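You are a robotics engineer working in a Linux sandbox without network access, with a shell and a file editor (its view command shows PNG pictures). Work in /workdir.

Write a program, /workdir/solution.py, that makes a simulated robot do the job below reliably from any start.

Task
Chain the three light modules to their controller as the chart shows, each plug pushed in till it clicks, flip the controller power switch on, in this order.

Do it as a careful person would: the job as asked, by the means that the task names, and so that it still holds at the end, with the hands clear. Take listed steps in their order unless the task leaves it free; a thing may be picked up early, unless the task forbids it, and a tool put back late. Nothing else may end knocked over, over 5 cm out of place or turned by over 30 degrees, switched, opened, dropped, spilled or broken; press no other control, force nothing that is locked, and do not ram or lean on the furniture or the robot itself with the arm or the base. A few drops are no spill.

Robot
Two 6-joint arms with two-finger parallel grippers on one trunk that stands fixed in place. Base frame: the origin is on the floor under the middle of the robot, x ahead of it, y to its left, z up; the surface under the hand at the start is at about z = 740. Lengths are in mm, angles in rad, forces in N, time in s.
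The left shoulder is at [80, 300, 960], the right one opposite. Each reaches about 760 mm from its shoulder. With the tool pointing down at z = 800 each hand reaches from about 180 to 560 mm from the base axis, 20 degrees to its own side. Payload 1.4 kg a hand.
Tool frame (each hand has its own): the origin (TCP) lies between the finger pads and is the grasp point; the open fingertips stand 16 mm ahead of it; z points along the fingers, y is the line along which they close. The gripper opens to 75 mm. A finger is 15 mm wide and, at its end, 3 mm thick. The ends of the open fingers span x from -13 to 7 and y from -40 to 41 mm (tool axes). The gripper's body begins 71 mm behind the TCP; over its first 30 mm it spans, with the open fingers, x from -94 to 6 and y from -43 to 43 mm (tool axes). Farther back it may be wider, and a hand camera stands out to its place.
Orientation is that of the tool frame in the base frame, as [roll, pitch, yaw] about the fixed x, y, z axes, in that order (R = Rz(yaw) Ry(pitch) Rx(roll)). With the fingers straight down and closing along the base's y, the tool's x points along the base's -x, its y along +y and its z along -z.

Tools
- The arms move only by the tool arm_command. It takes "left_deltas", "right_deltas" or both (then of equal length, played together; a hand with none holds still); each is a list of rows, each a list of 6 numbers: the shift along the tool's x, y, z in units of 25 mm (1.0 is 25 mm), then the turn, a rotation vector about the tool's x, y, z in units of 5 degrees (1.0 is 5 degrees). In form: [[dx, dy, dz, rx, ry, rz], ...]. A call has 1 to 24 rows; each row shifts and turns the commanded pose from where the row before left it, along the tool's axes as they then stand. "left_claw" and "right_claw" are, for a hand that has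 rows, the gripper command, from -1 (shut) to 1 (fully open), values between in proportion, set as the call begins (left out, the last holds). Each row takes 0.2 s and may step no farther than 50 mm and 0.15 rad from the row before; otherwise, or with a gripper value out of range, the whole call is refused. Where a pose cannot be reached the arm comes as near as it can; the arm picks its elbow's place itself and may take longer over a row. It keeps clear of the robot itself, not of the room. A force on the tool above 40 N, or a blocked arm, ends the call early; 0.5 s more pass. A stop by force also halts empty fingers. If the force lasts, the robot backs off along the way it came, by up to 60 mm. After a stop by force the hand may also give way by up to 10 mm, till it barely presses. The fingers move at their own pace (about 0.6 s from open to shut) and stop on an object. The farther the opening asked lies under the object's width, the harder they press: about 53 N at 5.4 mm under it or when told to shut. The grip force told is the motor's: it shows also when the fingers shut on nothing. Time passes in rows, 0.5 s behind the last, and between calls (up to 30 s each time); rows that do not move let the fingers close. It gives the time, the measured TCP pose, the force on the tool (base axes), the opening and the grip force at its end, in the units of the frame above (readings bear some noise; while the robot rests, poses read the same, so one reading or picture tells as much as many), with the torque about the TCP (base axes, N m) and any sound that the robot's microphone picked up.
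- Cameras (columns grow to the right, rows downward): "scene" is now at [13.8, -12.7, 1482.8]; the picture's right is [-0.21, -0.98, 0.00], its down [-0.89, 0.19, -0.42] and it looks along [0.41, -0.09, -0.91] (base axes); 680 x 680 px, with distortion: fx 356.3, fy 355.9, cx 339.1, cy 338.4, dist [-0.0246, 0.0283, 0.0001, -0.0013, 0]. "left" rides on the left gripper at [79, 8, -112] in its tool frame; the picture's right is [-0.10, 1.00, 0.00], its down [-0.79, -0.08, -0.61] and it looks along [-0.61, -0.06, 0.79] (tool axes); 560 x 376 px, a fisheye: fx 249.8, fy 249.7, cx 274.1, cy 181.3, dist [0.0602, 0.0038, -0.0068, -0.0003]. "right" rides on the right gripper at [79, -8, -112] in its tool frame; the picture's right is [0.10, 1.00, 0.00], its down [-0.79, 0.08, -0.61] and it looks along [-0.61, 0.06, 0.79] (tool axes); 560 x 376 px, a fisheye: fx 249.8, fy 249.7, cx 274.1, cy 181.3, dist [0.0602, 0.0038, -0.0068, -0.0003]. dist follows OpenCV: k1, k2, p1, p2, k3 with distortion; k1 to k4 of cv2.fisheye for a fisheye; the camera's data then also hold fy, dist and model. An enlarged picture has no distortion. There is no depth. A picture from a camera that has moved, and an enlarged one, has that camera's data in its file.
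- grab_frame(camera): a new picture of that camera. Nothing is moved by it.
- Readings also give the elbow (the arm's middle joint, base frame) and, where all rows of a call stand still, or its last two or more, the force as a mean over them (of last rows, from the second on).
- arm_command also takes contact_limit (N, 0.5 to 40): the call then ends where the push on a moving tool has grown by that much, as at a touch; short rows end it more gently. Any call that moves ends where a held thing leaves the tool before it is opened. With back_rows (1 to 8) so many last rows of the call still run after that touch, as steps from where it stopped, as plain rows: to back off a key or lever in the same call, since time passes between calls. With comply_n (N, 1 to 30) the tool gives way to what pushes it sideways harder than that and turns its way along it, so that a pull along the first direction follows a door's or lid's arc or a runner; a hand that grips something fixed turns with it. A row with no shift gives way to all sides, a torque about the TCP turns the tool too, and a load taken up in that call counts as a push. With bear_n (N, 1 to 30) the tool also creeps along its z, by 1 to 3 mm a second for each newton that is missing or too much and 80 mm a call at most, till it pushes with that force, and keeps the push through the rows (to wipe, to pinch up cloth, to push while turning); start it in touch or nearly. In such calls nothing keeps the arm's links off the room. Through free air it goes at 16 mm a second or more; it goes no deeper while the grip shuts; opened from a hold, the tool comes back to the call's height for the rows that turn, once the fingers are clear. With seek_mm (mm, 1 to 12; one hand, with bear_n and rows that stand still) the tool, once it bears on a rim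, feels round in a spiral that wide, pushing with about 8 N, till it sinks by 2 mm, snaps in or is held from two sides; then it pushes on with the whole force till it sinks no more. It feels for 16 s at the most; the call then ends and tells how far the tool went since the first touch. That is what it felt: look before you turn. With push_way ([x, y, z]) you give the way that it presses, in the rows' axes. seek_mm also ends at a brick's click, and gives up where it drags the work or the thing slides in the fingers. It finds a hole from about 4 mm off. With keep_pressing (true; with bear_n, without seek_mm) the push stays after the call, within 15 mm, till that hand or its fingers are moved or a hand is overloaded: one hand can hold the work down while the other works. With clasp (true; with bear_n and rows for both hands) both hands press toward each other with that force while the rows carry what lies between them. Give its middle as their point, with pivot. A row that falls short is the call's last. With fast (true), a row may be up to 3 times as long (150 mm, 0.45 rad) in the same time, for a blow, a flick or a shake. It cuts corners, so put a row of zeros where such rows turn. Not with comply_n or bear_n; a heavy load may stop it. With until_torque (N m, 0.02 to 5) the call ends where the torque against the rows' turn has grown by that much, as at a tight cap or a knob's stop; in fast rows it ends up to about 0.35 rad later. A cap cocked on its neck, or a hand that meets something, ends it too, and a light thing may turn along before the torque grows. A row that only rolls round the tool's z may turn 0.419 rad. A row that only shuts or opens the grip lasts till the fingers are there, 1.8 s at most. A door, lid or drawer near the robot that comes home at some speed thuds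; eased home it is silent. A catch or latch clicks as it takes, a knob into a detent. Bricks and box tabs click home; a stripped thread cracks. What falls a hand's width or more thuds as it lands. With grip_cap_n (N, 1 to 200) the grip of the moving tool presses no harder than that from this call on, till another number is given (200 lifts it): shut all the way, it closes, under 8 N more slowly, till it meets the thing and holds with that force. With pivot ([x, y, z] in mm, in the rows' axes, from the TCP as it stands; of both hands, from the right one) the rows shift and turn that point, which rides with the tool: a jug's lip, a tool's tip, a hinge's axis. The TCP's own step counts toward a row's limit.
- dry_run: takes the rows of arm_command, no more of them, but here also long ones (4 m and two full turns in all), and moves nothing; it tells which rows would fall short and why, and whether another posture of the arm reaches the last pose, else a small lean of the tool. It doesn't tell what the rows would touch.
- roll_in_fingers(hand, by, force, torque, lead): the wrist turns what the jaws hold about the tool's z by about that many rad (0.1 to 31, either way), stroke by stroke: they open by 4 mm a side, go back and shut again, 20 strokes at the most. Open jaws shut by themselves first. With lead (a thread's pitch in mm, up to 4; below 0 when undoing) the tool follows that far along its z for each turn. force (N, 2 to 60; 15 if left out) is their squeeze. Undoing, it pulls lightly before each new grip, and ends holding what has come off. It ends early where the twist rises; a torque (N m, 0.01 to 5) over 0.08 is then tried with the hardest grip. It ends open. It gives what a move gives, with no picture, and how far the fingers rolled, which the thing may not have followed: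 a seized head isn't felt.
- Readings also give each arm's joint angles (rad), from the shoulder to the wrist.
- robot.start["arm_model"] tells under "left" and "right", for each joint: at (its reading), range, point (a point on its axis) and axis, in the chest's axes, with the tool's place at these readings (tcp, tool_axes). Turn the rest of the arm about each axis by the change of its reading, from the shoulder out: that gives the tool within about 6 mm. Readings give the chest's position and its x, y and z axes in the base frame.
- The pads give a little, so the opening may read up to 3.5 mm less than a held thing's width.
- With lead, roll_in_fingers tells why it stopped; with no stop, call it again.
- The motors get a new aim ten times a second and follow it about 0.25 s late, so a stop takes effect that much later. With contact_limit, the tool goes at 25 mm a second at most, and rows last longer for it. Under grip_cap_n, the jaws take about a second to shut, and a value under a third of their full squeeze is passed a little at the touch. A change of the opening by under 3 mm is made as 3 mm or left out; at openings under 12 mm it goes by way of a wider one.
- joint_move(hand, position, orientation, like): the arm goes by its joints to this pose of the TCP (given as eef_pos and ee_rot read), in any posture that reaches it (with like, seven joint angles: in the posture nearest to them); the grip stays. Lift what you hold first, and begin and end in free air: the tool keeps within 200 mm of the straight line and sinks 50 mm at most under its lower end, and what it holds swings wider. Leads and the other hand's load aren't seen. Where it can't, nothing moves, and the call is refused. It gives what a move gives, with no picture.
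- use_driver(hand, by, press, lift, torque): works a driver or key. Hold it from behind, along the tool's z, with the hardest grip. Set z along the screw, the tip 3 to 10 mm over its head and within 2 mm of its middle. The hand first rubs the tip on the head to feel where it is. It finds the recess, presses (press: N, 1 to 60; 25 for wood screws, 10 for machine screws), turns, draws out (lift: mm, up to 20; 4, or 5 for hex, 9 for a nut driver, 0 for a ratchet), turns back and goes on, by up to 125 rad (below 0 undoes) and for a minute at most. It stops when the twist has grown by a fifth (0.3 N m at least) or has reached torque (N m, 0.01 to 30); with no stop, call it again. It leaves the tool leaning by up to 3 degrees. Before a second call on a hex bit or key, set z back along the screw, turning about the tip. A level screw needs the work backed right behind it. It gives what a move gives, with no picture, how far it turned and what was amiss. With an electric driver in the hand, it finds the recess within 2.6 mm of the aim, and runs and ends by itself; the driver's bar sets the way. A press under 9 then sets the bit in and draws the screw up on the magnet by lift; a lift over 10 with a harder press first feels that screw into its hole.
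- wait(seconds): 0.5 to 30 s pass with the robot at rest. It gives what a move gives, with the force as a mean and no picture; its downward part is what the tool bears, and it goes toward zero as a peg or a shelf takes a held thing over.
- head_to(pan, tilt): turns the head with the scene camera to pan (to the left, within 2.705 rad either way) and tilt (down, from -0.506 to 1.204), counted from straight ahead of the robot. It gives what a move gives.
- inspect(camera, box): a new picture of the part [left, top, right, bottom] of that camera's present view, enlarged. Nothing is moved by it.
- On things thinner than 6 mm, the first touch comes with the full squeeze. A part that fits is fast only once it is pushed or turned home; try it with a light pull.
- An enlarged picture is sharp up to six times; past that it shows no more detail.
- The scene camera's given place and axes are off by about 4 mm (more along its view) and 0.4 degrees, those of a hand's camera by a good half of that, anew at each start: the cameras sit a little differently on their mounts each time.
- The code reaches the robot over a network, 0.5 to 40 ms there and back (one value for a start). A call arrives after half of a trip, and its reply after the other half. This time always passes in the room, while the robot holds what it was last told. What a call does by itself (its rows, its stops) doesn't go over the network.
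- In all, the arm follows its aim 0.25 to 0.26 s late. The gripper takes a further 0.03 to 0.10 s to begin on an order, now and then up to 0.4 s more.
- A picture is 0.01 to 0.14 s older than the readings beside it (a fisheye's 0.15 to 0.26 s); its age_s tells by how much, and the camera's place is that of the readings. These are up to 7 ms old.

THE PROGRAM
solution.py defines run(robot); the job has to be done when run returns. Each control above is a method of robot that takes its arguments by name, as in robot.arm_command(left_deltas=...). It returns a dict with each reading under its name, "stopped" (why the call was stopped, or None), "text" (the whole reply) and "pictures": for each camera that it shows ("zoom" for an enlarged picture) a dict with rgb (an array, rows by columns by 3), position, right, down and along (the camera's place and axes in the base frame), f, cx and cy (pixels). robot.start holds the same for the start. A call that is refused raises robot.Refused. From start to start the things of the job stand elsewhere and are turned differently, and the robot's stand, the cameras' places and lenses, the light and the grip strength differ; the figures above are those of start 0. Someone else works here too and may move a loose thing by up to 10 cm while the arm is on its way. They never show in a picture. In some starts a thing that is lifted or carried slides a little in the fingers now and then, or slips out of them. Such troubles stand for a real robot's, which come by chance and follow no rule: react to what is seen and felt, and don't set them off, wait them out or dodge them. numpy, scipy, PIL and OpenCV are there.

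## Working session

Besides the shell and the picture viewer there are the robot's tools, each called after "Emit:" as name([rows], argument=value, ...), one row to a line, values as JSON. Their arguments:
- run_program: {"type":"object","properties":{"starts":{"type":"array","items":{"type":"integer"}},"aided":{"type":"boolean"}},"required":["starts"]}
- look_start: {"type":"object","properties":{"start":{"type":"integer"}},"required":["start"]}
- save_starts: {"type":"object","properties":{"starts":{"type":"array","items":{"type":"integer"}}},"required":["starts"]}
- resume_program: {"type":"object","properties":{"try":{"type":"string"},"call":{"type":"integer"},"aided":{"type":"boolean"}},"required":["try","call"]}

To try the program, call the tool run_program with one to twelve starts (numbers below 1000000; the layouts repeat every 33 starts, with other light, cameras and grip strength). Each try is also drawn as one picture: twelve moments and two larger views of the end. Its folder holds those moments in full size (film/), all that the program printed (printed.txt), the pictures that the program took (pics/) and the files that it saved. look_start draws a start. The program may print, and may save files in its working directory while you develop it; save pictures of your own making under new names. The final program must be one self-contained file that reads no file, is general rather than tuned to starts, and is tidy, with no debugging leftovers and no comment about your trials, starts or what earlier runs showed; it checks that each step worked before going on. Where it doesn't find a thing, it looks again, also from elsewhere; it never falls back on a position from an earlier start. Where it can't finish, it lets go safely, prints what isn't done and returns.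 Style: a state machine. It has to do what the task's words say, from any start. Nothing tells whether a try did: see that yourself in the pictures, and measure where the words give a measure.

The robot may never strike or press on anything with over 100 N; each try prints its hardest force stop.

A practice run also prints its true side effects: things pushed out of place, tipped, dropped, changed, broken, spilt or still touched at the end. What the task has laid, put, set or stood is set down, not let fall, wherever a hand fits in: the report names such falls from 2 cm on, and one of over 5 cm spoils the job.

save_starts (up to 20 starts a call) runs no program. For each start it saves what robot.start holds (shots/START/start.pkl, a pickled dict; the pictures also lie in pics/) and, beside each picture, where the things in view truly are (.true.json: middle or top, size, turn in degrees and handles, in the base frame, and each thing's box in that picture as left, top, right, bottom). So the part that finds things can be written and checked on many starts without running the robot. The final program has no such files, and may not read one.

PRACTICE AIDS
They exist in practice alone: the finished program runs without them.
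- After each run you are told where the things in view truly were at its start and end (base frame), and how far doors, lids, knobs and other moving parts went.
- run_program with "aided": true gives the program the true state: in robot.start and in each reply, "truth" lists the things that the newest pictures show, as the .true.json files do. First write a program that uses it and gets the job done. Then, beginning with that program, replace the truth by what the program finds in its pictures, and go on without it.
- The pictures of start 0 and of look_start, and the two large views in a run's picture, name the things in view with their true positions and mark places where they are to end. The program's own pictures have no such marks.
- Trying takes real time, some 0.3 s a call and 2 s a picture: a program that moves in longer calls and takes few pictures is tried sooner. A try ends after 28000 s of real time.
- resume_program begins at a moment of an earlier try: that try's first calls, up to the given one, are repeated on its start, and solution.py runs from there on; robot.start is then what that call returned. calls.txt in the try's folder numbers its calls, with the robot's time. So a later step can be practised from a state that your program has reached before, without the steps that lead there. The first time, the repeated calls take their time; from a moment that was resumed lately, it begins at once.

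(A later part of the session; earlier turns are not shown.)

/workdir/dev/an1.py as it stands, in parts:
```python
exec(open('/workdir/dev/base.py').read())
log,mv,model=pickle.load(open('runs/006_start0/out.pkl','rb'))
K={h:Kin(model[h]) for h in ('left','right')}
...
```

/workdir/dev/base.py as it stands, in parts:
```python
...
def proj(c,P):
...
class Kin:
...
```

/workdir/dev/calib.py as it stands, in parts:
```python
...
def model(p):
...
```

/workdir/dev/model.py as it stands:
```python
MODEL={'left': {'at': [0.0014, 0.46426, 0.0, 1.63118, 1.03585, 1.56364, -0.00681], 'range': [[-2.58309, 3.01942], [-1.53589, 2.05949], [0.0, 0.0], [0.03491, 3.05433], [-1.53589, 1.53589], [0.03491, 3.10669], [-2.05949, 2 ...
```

Emit:
run_program(starts=[1,2,3,5,8,13,17,21,24,27,31,32], aided=true)

```text
start 1: the program ran to its end; ended at 8 s after 7 calls; force stops 0; side effects: none; picture: runs/014_start1/film.png
truly, at the start (base frame, mm): yellow patch lead middle [432.0, 27.0, 743.0]; yellow plug middle [371.0, 114.0, 747.0], turned 7.0 degrees; yellow plug middle [470.0, 126.0, 747.0], turned 7.0 degrees; blue patch lead middle [350.0, -194.0, 743.0]; blue plug middle [439.0, -253.0, 747.0], turned -152.0 degrees; blue plug middle [351.0, -300.0, 747.0], turned -152.0 degrees; red patch lead middle [340.0, 209.0, 743.0]; red plug middle [327.0, 314.0, 747.0], turned -21.0 degrees; red plug middle [421.0, 278.0, 747.0], turned -21.0 degrees; controller power switch middle [555.0, 320.0, 819.0], turned to -7.0 degrees (shut -7.0, open 7.0); wiring chart middle [782.0, -86.0, 873.0], turned -83.0 degrees
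truly, at the end (base frame, mm): yellow patch lead middle [432.0, 27.0, 743.0]; yellow plug middle [371.0, 114.0, 747.0], turned 7.0 degrees; yellow plug middle [470.0, 126.0, 747.0], turned 7.0 degrees; blue patch lead middle [350.0, -194.0, 743.0]; blue plug middle [439.0, -253.0, 747.0], turned -152.0 degrees; blue plug middle [351.0, -300.0, 747.0], turned -152.0 degrees; red patch lead middle [340.0, 209.0, 743.0]; red plug middle [327.0, 314.0, 747.0], turned -21.0 degrees; red plug middle [421.0, 278.0, 747.0], turned -21.0 degrees; controller power switch middle [555.0, 320.0, 819.0], turned to -7.0 degrees (shut -7.0, open 7.0)
truly, parts that move: controller power switch turns from -7 (shut) to 7 (open) degrees: -7 at the start, -7 to -7 on the way, -7 at the end

start 2: the program ran to its end; ended at 8 s after 7 calls; force stops 0; side effects: none; picture: runs/014_start2/film.png
truly, at the start (base frame, mm): yellow patch lead middle [373.0, -218.0, 743.0]; yellow plug middle [346.0, -113.0, 747.0], turned -13.0 degrees; yellow plug middle [445.0, -140.0, 747.0], turned -14.0 degrees; blue patch lead middle [404.0, -253.0, 746.0]; blue plug middle [454.0, -352.0, 747.0], turned 179.0 degrees; blue plug middle [336.0, -339.0, 747.0], turned 170.0 degrees; red patch lead middle [394.0, 57.0, 743.0]; red plug middle [339.0, 148.0, 747.0], turned 3.0 degrees; red plug middle [439.0, 153.0, 747.0], turned 3.0 degrees; controller power switch middle [555.0, 170.0, 819.0], turned to -7.0 degrees (shut -7.0, open 7.0); wiring chart middle [788.0, -101.0, 873.0], turned -95.0 degrees
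truly, at the end (base frame, mm): yellow patch lead middle [373.0, -218.0, 743.0]; yellow plug middle [346.0, -113.0, 747.0], turned -13.0 degrees; yellow plug middle [445.0, -140.0, 747.0], turned -14.0 degrees; blue patch lead middle [404.0, -253.0, 746.0]; blue plug middle [454.0, -352.0, 747.0], turned 179.0 degrees; blue plug middle [336.0, -339.0, 747.0], turned 170.0 degrees; red patch lead middle [394.0, 57.0, 743.0]; red plug middle [339.0, 148.0, 747.0], turned 3.0 degrees; red plug middle [439.0, 153.0, 747.0], turned 3.0 degrees
truly, parts that move: controller power switch turns from -7 (shut) to 7 (open) degrees: -7 at the start, -7 to -7 on the way, -7 at the end

start 3: the program ran to its end; ended at 8 s after 7 calls; force stops 0; side effects: none; picture: runs/014_start3/film.png
truly, at the start (base frame, mm): yellow patch lead middle [453.0, -75.0, 743.0]; yellow plug middle [368.0, -12.0, 747.0], turned 25.0 degrees; yellow plug middle [459.0, 31.0, 747.0], turned 25.0 degrees; blue patch lead middle [390.0, -267.0, 743.0]; blue plug middle [469.0, -338.0, 747.0], turned -160.0 degrees; blue plug middle [375.0, -372.0, 747.0], turned -160.0 degrees; red patch lead middle [413.0, 97.0, 743.0]; red plug middle [344.0, 177.0, 747.0], turned 13.0 degrees; red plug middle [441.0, 199.0, 747.0], turned 13.0 degrees; controller power switch middle [555.0, 220.0, 819.0], turned to -7.0 degrees (shut -7.0, open 7.0)
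truly, at the end (base frame, mm): yellow patch lead middle [453.0, -75.0, 743.0]; yellow plug middle [368.0, -12.0, 747.0], turned 25.0 degrees; yellow plug middle [459.0, 31.0, 747.0], turned 25.0 degrees; blue patch lead middle [390.0, -267.0, 743.0]; blue plug middle [469.0, -338.0, 747.0], turned -160.0 degrees; blue plug middle [375.0, -372.0, 747.0], turned -160.0 degrees; red patch lead middle [413.0, 97.0, 743.0]; red plug middle [344.0, 177.0, 747.0], turned 13.0 degrees; red plug middle [441.0, 199.0, 747.0], turned 13.0 degrees; controller power switch middle [555.0, 220.0, 819.0], turned to -7.0 degrees (shut -7.0, open 7.0)
truly, parts that move: controller power switch turns from -7 (shut) to 7 (open) degrees: -7 at the start, -7 to -7 on the way, -7 at the end

start 5: the program ran to its end; ended at 8 s after 7 calls; force stops 0; side effects: none; picture: runs/014_start5/film.png
truly, at the start (base frame, mm): yellow patch lead middle [447.0, -164.0, 743.0]; yellow plug middle [358.0, -106.0, 747.0], turned 29.0 degrees; yellow plug middle [446.0, -57.0, 747.0], turned 29.0 degrees; blue patch lead middle [367.0, -391.0, 743.0]; blue plug middle [441.0, -467.0, 747.0], turned -164.0 degrees; blue plug middle [344.0, -494.0, 747.0], turned -164.0 degrees; red patch lead middle [373.0, 160.0, 743.0]; red plug middle [313.0, 247.0, 747.0], turned 6.0 degrees; red plug middle [413.0, 258.0, 747.0], turned 6.0 degrees; controller power switch middle [555.0, 170.0, 819.0], turned to -7.0 degrees (shut -7.0, open 7.0); wiring chart middle [776.0, -155.0, 873.0], turned -82.0 degrees
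truly, at the end (base frame, mm): yellow patch lead middle [447.0, -164.0, 743.0]; yellow plug middle [358.0, -106.0, 747.0], turned 29.0 degrees; yellow plug middle [446.0, -57.0, 747.0], turned 29.0 degrees; blue patch lead middle [367.0, -391.0, 743.0]; blue plug middle [441.0, -467.0, 747.0], turned -164.0 degrees; blue plug middle [344.0, -494.0, 747.0], turned -164.0 degrees; red patch lead middle [373.0, 160.0, 743.0]; red plug middle [313.0, 247.0, 747.0], turned 6.0 degrees; red plug middle [413.0, 258.0, 747.0], turned 6.0 degrees; controller power switch middle [555.0, 170.0, 819.0], turned to -7.0 degrees (shut -7.0, open 7.0)
truly, parts that move: controller power switch turns from -7 (shut) to 7 (open) degrees: -7 at the start, -7 to -7 on the way, -7 at the end

start 8: the program ran to its end; ended at 9 s after 7 calls; force stops 0; side effects: none; picture: runs/014_start8/film.png
truly, at the start (base frame, mm): yellow patch lead middle [447.0, -150.0, 743.0]; yellow plug middle [382.0, -66.0, 747.0], turned 10.0 degrees; yellow plug middle [480.0, -49.0, 747.0], turned 10.0 degrees; blue patch lead middle [413.0, -362.0, 743.0]; blue plug middle [484.0, -441.0, 747.0], turned -166.0 degrees; blue plug middle [387.0, -465.0, 747.0], turned -166.0 degrees; red patch lead middle [492.0, 109.0, 743.0]; red plug middle [420.0, 186.0, 747.0], turned 15.0 degrees; red plug middle [516.0, 213.0, 747.0], turned 15.0 degrees; controller power switch middle [605.0, 170.0, 819.0], turned to -7.0 degrees (shut -7.0, open 7.0)
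truly, at the end (base frame, mm): yellow patch lead middle [447.0, -150.0, 743.0]; yellow plug middle [382.0, -66.0, 747.0], turned 10.0 degrees; yellow plug middle [480.0, -49.0, 747.0], turned 10.0 degrees; blue patch lead middle [413.0, -362.0, 743.0]; blue plug middle [484.0, -441.0, 747.0], turned -166.0 degrees; blue plug middle [387.0, -465.0, 747.0], turned -166.0 degrees; red patch lead middle [492.0, 109.0, 743.0]; red plug middle [420.0, 186.0, 747.0], turned 15.0 degrees; red plug middle [516.0, 213.0, 747.0], turned 15.0 degrees; controller power switch middle [605.0, 170.0, 819.0], turned to -7.0 degrees (shut -7.0, open 7.0)
truly, parts that move: controller power switch turns from -7 (shut) to 7 (open) degrees: -7 at the start, -7 to -7 on the way, -7 at the end

start 13: the program ran to its end; ended at 8 s after 7 calls; force stops 0; side effects: none; picture: runs/014_start13/film.png
truly, at the start (base frame, mm): yellow patch lead middle [329.0, -143.0, 744.0]; yellow plug middle [353.0, -39.0, 747.0], turned -36.0 degrees; yellow plug middle [403.0, -87.0, 747.0], turned -21.0 degrees; blue patch lead middle [358.0, -229.0, 744.0]; blue plug middle [417.0, -321.0, 747.0], turned -175.0 degrees; blue plug middle [315.0, -322.0, 747.0], turned -173.0 degrees; red patch lead middle [413.0, 2.0, 749.0]; red plug middle [364.0, 47.0, 747.0], turned 16.0 degrees; red plug middle [460.0, 74.0, 747.0], turned 16.0 degrees; controller power switch middle [555.0, 170.0, 819.0], turned to -7.0 degrees (shut -7.0, open 7.0)
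truly, at the end (base frame, mm): yellow patch lead middle [329.0, -143.0, 744.0]; yellow plug middle [353.0, -39.0, 747.0], turned -36.0 degrees; yellow plug middle [403.0, -87.0, 747.0], turned -21.0 degrees; blue patch lead middle [358.0, -229.0, 744.0]; blue plug middle [417.0, -321.0, 747.0], turned -175.0 degrees; blue plug middle [315.0, -322.0, 747.0], turned -173.0 degrees; red patch lead middle [413.0, 2.0, 749.0]; red plug middle [364.0, 47.0, 747.0], turned 16.0 degrees; red plug middle [460.0, 74.0, 747.0], turned 16.0 degrees; controller power switch middle [555.0, 170.0, 819.0], turned to -7.0 degrees (shut -7.0, open 7.0)
truly, parts that move: controller power switch turns from -7 (shut) to 7 (open) degrees: -7 at the start, -7 to -7 on the way, -7 at the end

start 17: the program ran to its end; ended at 8 s after 7 calls; force stops 0; side effects: none; picture: runs/014_start17/film.png
truly, at the start (base frame, mm): yellow patch lead middle [396.0, -158.0, 745.0]; yellow plug middle [356.0, -61.0, 747.0], turned -8.0 degrees; yellow plug middle [458.0, -69.0, 747.0], turned -6.0 degrees; blue patch lead middle [383.0, -196.0, 745.0]; blue plug middle [454.0, -273.0, 747.0], turned -164.0 degrees; blue plug middle [369.0, -298.0, 747.0], turned -159.0 degrees; red patch lead middle [367.0, 29.0, 743.0]; red plug middle [324.0, 126.0, 747.0], turned -5.0 degrees; red plug middle [424.0, 118.0, 747.0], turned -5.0 degrees; controller power switch middle [555.0, 220.0, 819.0], turned to -7.0 degrees (shut -7.0, open 7.0); wiring chart middle [817.0, -146.0, 873.0], turned -92.0 degrees
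truly, at the end (base frame, mm): yellow patch lead middle [396.0, -158.0, 745.0]; yellow plug middle [356.0, -61.0, 747.0], turned -8.0 degrees; yellow plug middle [458.0, -69.0, 747.0], turned -6.0 degrees; blue patch lead middle [383.0, -196.0, 745.0]; blue plug middle [454.0, -273.0, 747.0], turned -164.0 degrees; blue plug middle [369.0, -298.0, 747.0], turned -159.0 degrees; red patch lead middle [367.0, 29.0, 743.0]; red plug middle [324.0, 126.0, 747.0], turned -5.0 degrees; red plug middle [424.0, 118.0, 747.0], turned -5.0 degrees; controller power switch middle [555.0, 220.0, 819.0], turned to -7.0 degrees (shut -7.0, open 7.0)
truly, parts that move: controller power switch turns from -7 (shut) to 7 (open) degrees: -7 at the start, -7 to -7 on the way, -7 at the end

start 21: the program ran to its end; ended at 8 s after 7 calls; force stops 0; side effects: none; picture: runs/014_start21/film.png
truly, at the start (base frame, mm): yellow patch lead middle [476.0, -207.0, 745.0]; yellow plug middle [447.0, -114.0, 748.0], turned -14.0 degrees; yellow plug middle [527.0, -114.0, 747.0], turned -2.0 degrees; blue patch lead middle [392.0, -251.0, 744.0]; blue plug middle [445.0, -328.0, 748.0], turned -180.0 degrees; blue plug middle [379.0, -355.0, 747.0], turned -158.0 degrees; red patch lead middle [445.0, 0.0, 743.0]; red plug middle [417.0, 103.0, 747.0], turned -13.0 degrees; red plug middle [515.0, 80.0, 747.0], turned -13.0 degrees; controller power switch middle [605.0, 170.0, 819.0], turned to -7.0 degrees (shut -7.0, open 7.0)
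truly, at the end (base frame, mm): yellow patch lead middle [476.0, -207.0, 745.0]; yellow plug middle [447.0, -114.0, 748.0], turned -14.0 degrees; yellow plug middle [527.0, -114.0, 747.0], turned -2.0 degrees; blue patch lead middle [392.0, -251.0, 744.0]; blue plug middle [445.0, -328.0, 748.0], turned -180.0 degrees; blue plug middle [379.0, -355.0, 747.0], turned -158.0 degrees; red patch lead middle [445.0, 0.0, 743.0]; red plug middle [417.0, 103.0, 747.0], turned -13.0 degrees; red plug middle [515.0, 80.0, 747.0], turned -13.0 degrees; controller power switch middle [605.0, 170.0, 819.0], turned to -7.0 degrees (shut -7.0, open 7.0)
truly, parts that move: controller power switch turns from -7 (shut) to 7 (open) degrees: -7 at the start, -7 to -7 on the way, -7 at the end

start 24: the program ran to its end; ended at 8 s after 7 calls; force stops 0; side effects: none; picture: runs/014_start24/film.png
truly, at the start (base frame, mm): yellow patch lead middle [470.0, -146.0, 743.0]; yellow plug middle [380.0, -89.0, 747.0], turned 29.0 degrees; yellow plug middle [467.0, -40.0, 747.0], turned 29.0 degrees; blue patch lead middle [470.0, -366.0, 743.0]; blue plug middle [459.0, -471.0, 747.0], turned 146.0 degrees; blue plug middle [376.0, -415.0, 747.0], turned 146.0 degrees; red patch lead middle [476.0, 99.0, 743.0]; red plug middle [400.0, 173.0, 747.0], turned 18.0 degrees; red plug middle [495.0, 204.0, 747.0], turned 18.0 degrees; controller power switch middle [605.0, 170.0, 819.0], turned to -7.0 degrees (shut -7.0, open 7.0)
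truly, at the end (base frame, mm): yellow patch lead middle [470.0, -146.0, 743.0]; yellow plug middle [380.0, -89.0, 747.0], turned 29.0 degrees; yellow plug middle [467.0, -40.0, 747.0], turned 29.0 degrees; blue patch lead middle [470.0, -366.0, 743.0]; blue plug middle [459.0, -471.0, 747.0], turned 146.0 degrees; blue plug middle [376.0, -415.0, 747.0], turned 146.0 degrees; red patch lead middle [476.0, 99.0, 743.0]; red plug middle [400.0, 173.0, 747.0], turned 18.0 degrees; red plug middle [495.0, 204.0, 747.0], turned 18.0 degrees; controller power switch middle [605.0, 170.0, 819.0], turned to -7.0 degrees (shut -7.0, open 7.0)
truly, parts that move: controller power switch turns from -7 (shut) to 7 (open) degrees: -7 at the start, -7 to -7 on the way, -7 at the end

start 27: the program ran to its end; ended at 8 s after 7 calls; force stops 0; side effects: none; picture: runs/014_start27/film.png
truly, at the start (base frame, mm): yellow patch lead middle [447.0, -125.0, 743.0]; yellow plug middle [354.0, -73.0, 747.0], turned 33.0 degrees; yellow plug middle [438.0, -19.0, 747.0], turned 33.0 degrees; blue patch lead middle [339.0, -342.0, 743.0]; blue plug middle [425.0, -405.0, 747.0], turned -154.0 degrees; blue plug middle [335.0, -448.0, 747.0], turned -154.0 degrees; red patch lead middle [386.0, 38.0, 743.0]; red plug middle [354.0, 139.0, 747.0], turned -10.0 degrees; red plug middle [452.0, 121.0, 747.0], turned -10.0 degrees; controller power switch middle [555.0, 220.0, 819.0], turned to -7.0 degrees (shut -7.0, open 7.0); wiring chart middle [776.0, -93.0, 873.0], turned -81.0 degrees
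truly, at the end (base frame, mm): yellow patch lead middle [447.0, -125.0, 743.0]; yellow plug middle [354.0, -73.0, 747.0], turned 33.0 degrees; yellow plug middle [438.0, -19.0, 747.0], turned 33.0 degrees; blue patch lead middle [339.0, -342.0, 743.0]; blue plug middle [425.0, -405.0, 747.0], turned -154.0 degrees; blue plug middle [335.0, -448.0, 747.0], turned -154.0 degrees; red patch lead middle [386.0, 38.0, 743.0]; red plug middle [354.0, 139.0, 747.0], turned -10.0 degrees; red plug middle [452.0, 121.0, 747.0], turned -10.0 degrees; controller power switch middle [555.0, 220.0, 819.0], turned to -7.0 degrees (shut -7.0, open 7.0)
truly, parts that move: controller power switch turns from -7 (shut) to 7 (open) degrees: -7 at the start, -7 to -7 on the way, -7 at the end

start 31: the program ran to its end; ended at 8 s after 7 calls; force stops 0; side effects: none; picture: runs/014_start31/film.png
truly, at the start (base frame, mm): yellow patch lead middle [446.0, -207.0, 744.0]; yellow plug middle [379.0, -125.0, 748.0], turned 11.0 degrees; yellow plug middle [478.0, -105.0, 747.0], turned 10.0 degrees; blue patch lead middle [426.0, -216.0, 744.0]; blue plug middle [482.0, -307.0, 748.0], turned -176.0 degrees; blue plug middle [382.0, -312.0, 747.0], turned -176.0 degrees; red patch lead middle [463.0, 145.0, 743.0]; red plug middle [421.0, 243.0, 747.0], turned -5.0 degrees; red plug middle [521.0, 234.0, 747.0], turned -5.0 degrees; controller power switch middle [605.0, 170.0, 819.0], turned to -7.0 degrees (shut -7.0, open 7.0)
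truly, at the end (base frame, mm): yellow patch lead middle [446.0, -207.0, 744.0]; yellow plug middle [379.0, -125.0, 748.0], turned 11.0 degrees; yellow plug middle [478.0, -105.0, 747.0], turned 10.0 degrees; blue patch lead middle [426.0, -216.0, 744.0]; blue plug middle [482.0, -307.0, 748.0], turned -176.0 degrees; blue plug middle [382.0, -312.0, 747.0], turned -176.0 degrees; red patch lead middle [463.0, 145.0, 743.0]; red plug middle [421.0, 243.0, 747.0], turned -5.0 degrees; red plug middle [521.0, 234.0, 747.0], turned -5.0 degrees; controller power switch middle [605.0, 170.0, 819.0], turned to -7.0 degrees (shut -7.0, open 7.0)
truly, parts that move: controller power switch turns from -7 (shut) to 7 (open) degrees: -7 at the start, -7 to -7 on the way, -7 at the end

start 32: the program ran to its end; ended at 9 s after 7 calls; force stops 0; side effects: none; picture: runs/014_start32/film.png
truly, at the start (base frame, mm): yellow patch lead middle [458.0, -182.0, 743.0]; yellow plug middle [414.0, -85.0, 747.0], turned -4.0 degrees; yellow plug middle [514.0, -92.0, 747.0], turned -4.0 degrees; blue patch lead middle [427.0, -267.0, 745.0]; blue plug middle [504.0, -340.0, 747.0], turned -162.0 degrees; blue plug middle [409.0, -371.0, 747.0], turned -161.0 degrees; red patch lead middle [480.0, 153.0, 743.0]; red plug middle [408.0, 230.0, 747.0], turned 15.0 degrees; red plug middle [504.0, 256.0, 747.0], turned 15.0 degrees; controller power switch middle [605.0, 170.0, 819.0], turned to -7.0 degrees (shut -7.0, open 7.0)
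truly, at the end (base frame, mm): yellow patch lead middle [458.0, -182.0, 743.0]; yellow plug middle [414.0, -85.0, 747.0], turned -4.0 degrees; yellow plug middle [514.0, -92.0, 747.0], turned -4.0 degrees; blue patch lead middle [427.0, -267.0, 745.0]; blue plug middle [504.0, -340.0, 747.0], turned -162.0 degrees; blue plug middle [409.0, -371.0, 747.0], turned -161.0 degrees; red patch lead middle [480.0, 153.0, 743.0]; red plug middle [408.0, 230.0, 747.0], turned 15.0 degrees; red plug middle [504.0, 256.0, 747.0], turned 15.0 degrees; controller power switch middle [605.0, 170.0, 819.0], turned to -7.0 degrees (shut -7.0, open 7.0)
truly, parts that move: controller power switch turns from -7 (shut) to 7 (open) degrees: -7 at the start, -7 to -7 on the way, -7 at the end
```

```bash
cd /workdir && cat > dev/o1.py <<'E'
exec(open('dev/base.py').read());exec(open('dev/vis.py').read())
import glob
def ortho(pics,z=744,s=1.0):
    X,Y=np.meshgrid(np.arange(660,220,-s),np.arange(520,-700,-s),indexing='ij'); P=np.stack([X,Y,np.full_like(X,z)],-1); out=np.zeros(X.shape+(3,),np.uint8)
    for c in pics:
        u=proj(c,P).astype(np.float32); H,W=c['rgb'].shape[:2]; ok=(u>0).all(-1)&(u[...,0]<W-1)&(u[...,1]<H-1)
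        out[ok]=cv2.remap(c['rgb'],u[...,0],u[...,1],cv2.INTER_LINEAR)[ok]
    return out
ims=[]
for d in sorted(glob.glob('runs/014_*')):
    L=pickle.load(open(d+'/out.pkl','rb')); o=ortho([l['pic'] for l in L],s=1.5); cv2.putText(o,d[9:],(5,20),0,.6,(255,255,255),2); ims.append(o)
cv2.imwrite('v/m.png',np.vstack([np.hstack(ims[i:i+2]) for i in range(0,12,2)])[...,::-1])
E
python3 dev/o1.py
```

```text
(no output)
```

View /workdir/v/m.png

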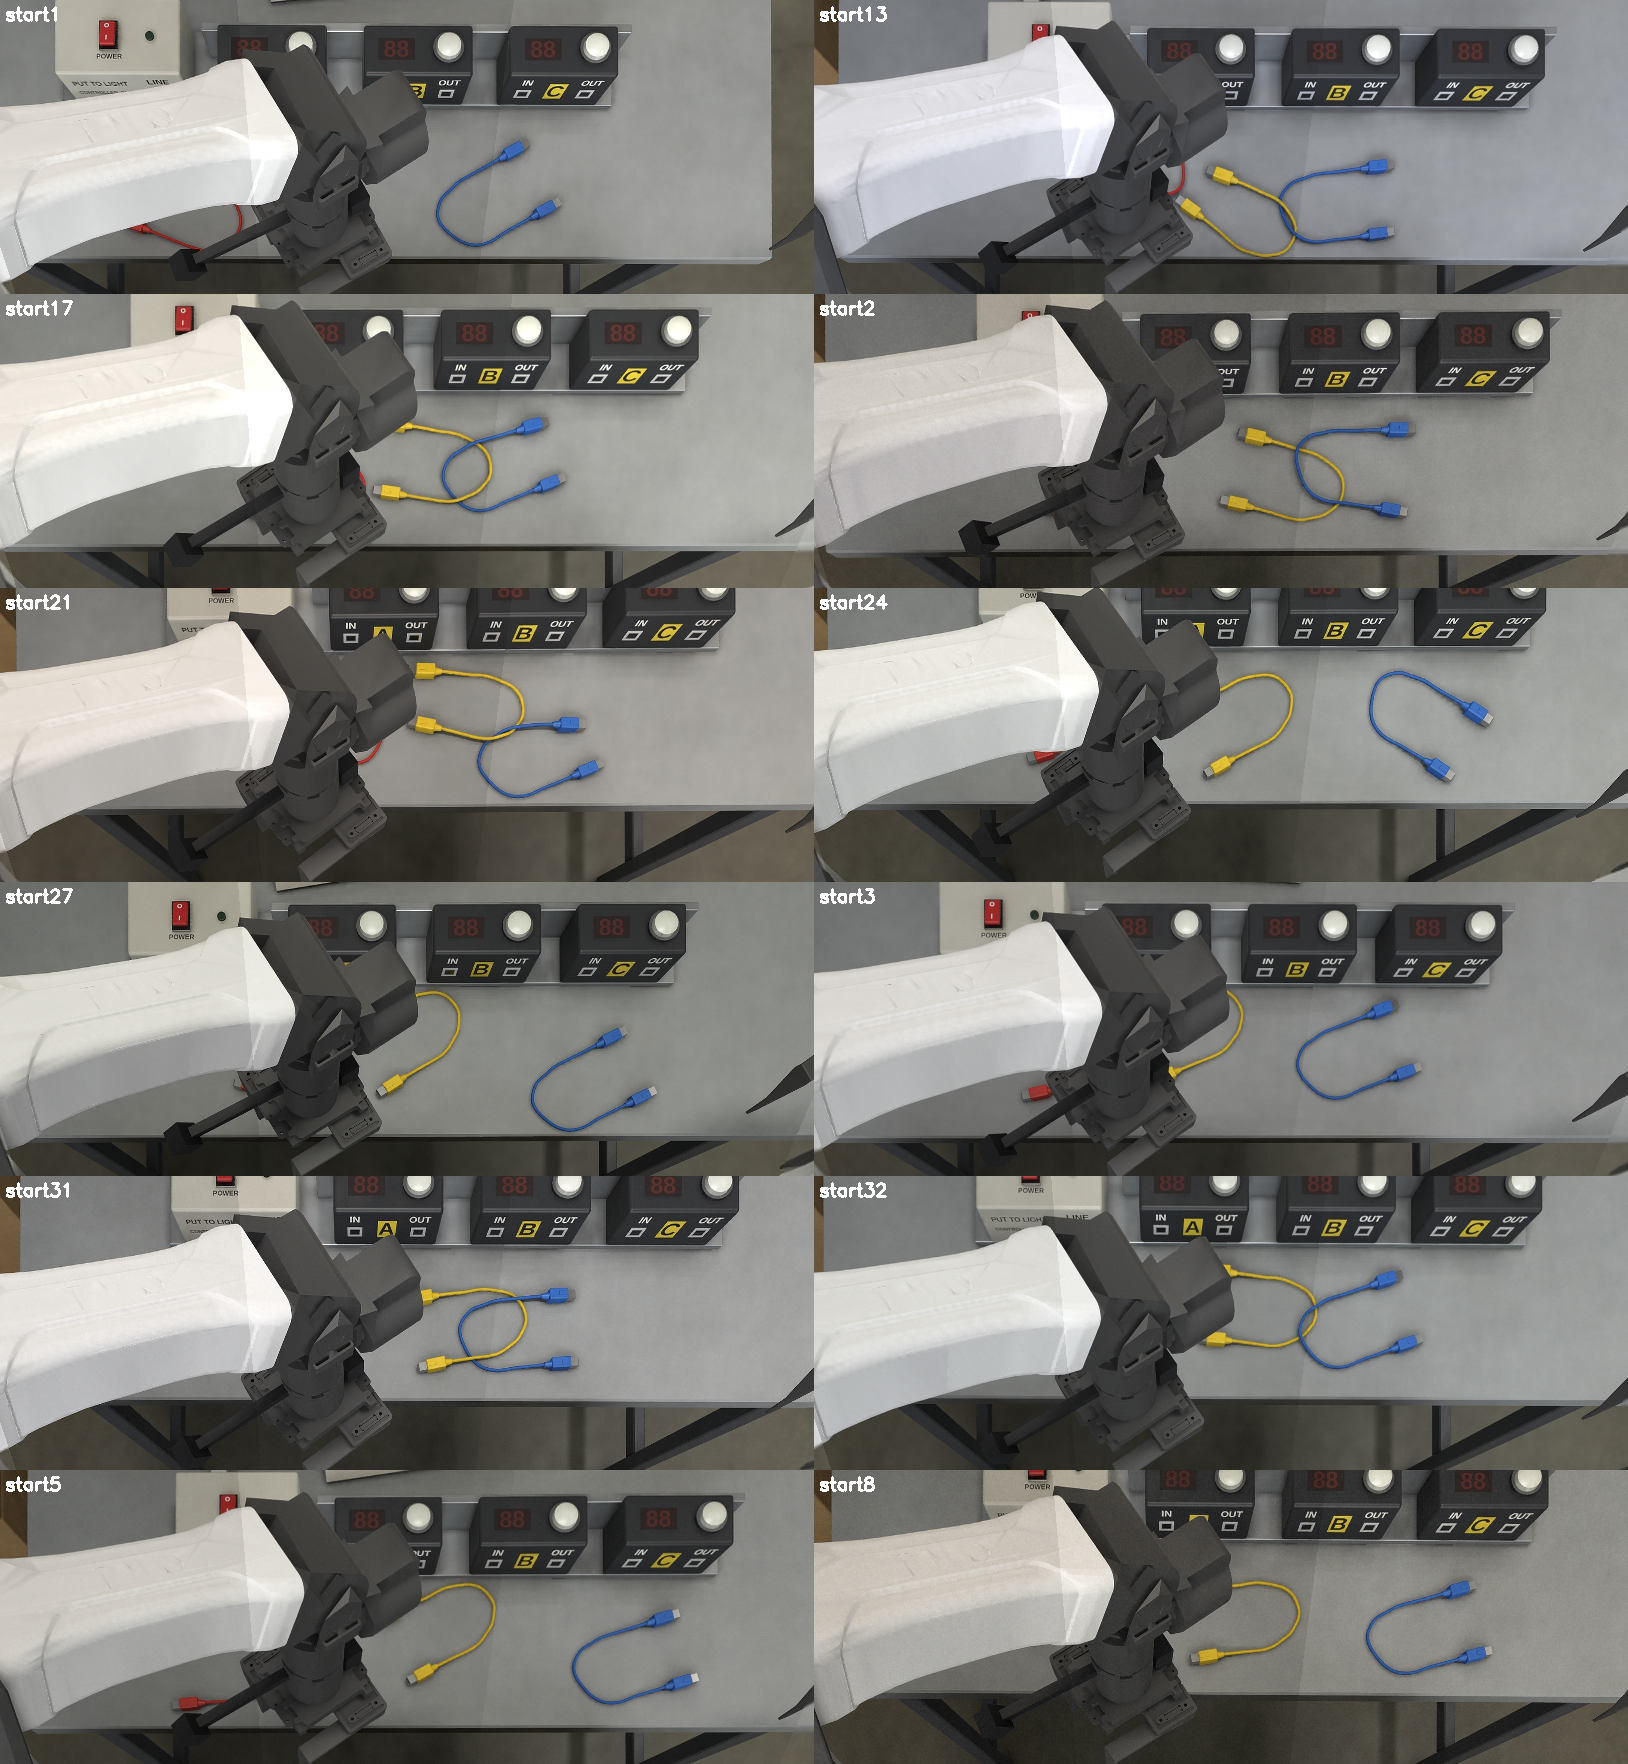

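```bash
cd /workdir && python3 - <<'E'
exec(open('dev/o1.py').read().split('ims=[]')[0]); exec(open('dev/model.py').read())
for h in MODEL: k=Kin(MODEL[h]); print(h,k.A,k.rng.T)
ims=[]
for s in (2,13,17,21,31,32):
    L=pickle.load(open('runs/014_start%d/out.pkl'%s,'rb')); t=[t for t in L[0]['truth'] if 'blue patch' in t['name']][0]['centre']
    X,Y=np.meshgrid(t[0]+np.arange(110,-110,-.5),t[1]+np.arange(160,-100,-.5),indexing='ij'); P=np.stack([X,Y,np.full_like(X,744)],-1)
    c=L[2]['pic'];u=proj(c,P).astype(np.float32); ims.append(cv2.remap(c['rgb'],u[...,0],u[...,1],cv2.INTER_CUBIC))
cv2.imwrite('v/m.png',np.vstack([np.hstack(ims[i:i+3]) for i in (0,3)])[...,::-1])
E
```

```text
left [[ 0.    0.   -1.  ]
 [ 0.    1.    0.  ]
 [ 0.    1.    0.  ]
 [ 0.    1.    0.  ]
 [ 1.   -0.    0.01]
 [-0.01  0.01  1.  ]] [[-2.58 -1.54  0.03 -1.54  0.03 -2.06]
 [ 3.02  2.06  3.05  1.54  3.11  2.06]]
right [[ 0.    0.    1.  ]
 [-0.01  1.    0.  ]
 [-0.01  1.    0.  ]
 [-0.01  1.    0.  ]
 [-1.   -0.01  0.02]
 [-0.02 -0.01 -1.  ]] [[-2.58 -1.54  0.03 -1.54  0.03 -2.06]
 [ 3.02  2.06  3.05  1.54  3.11  2.06]]
```

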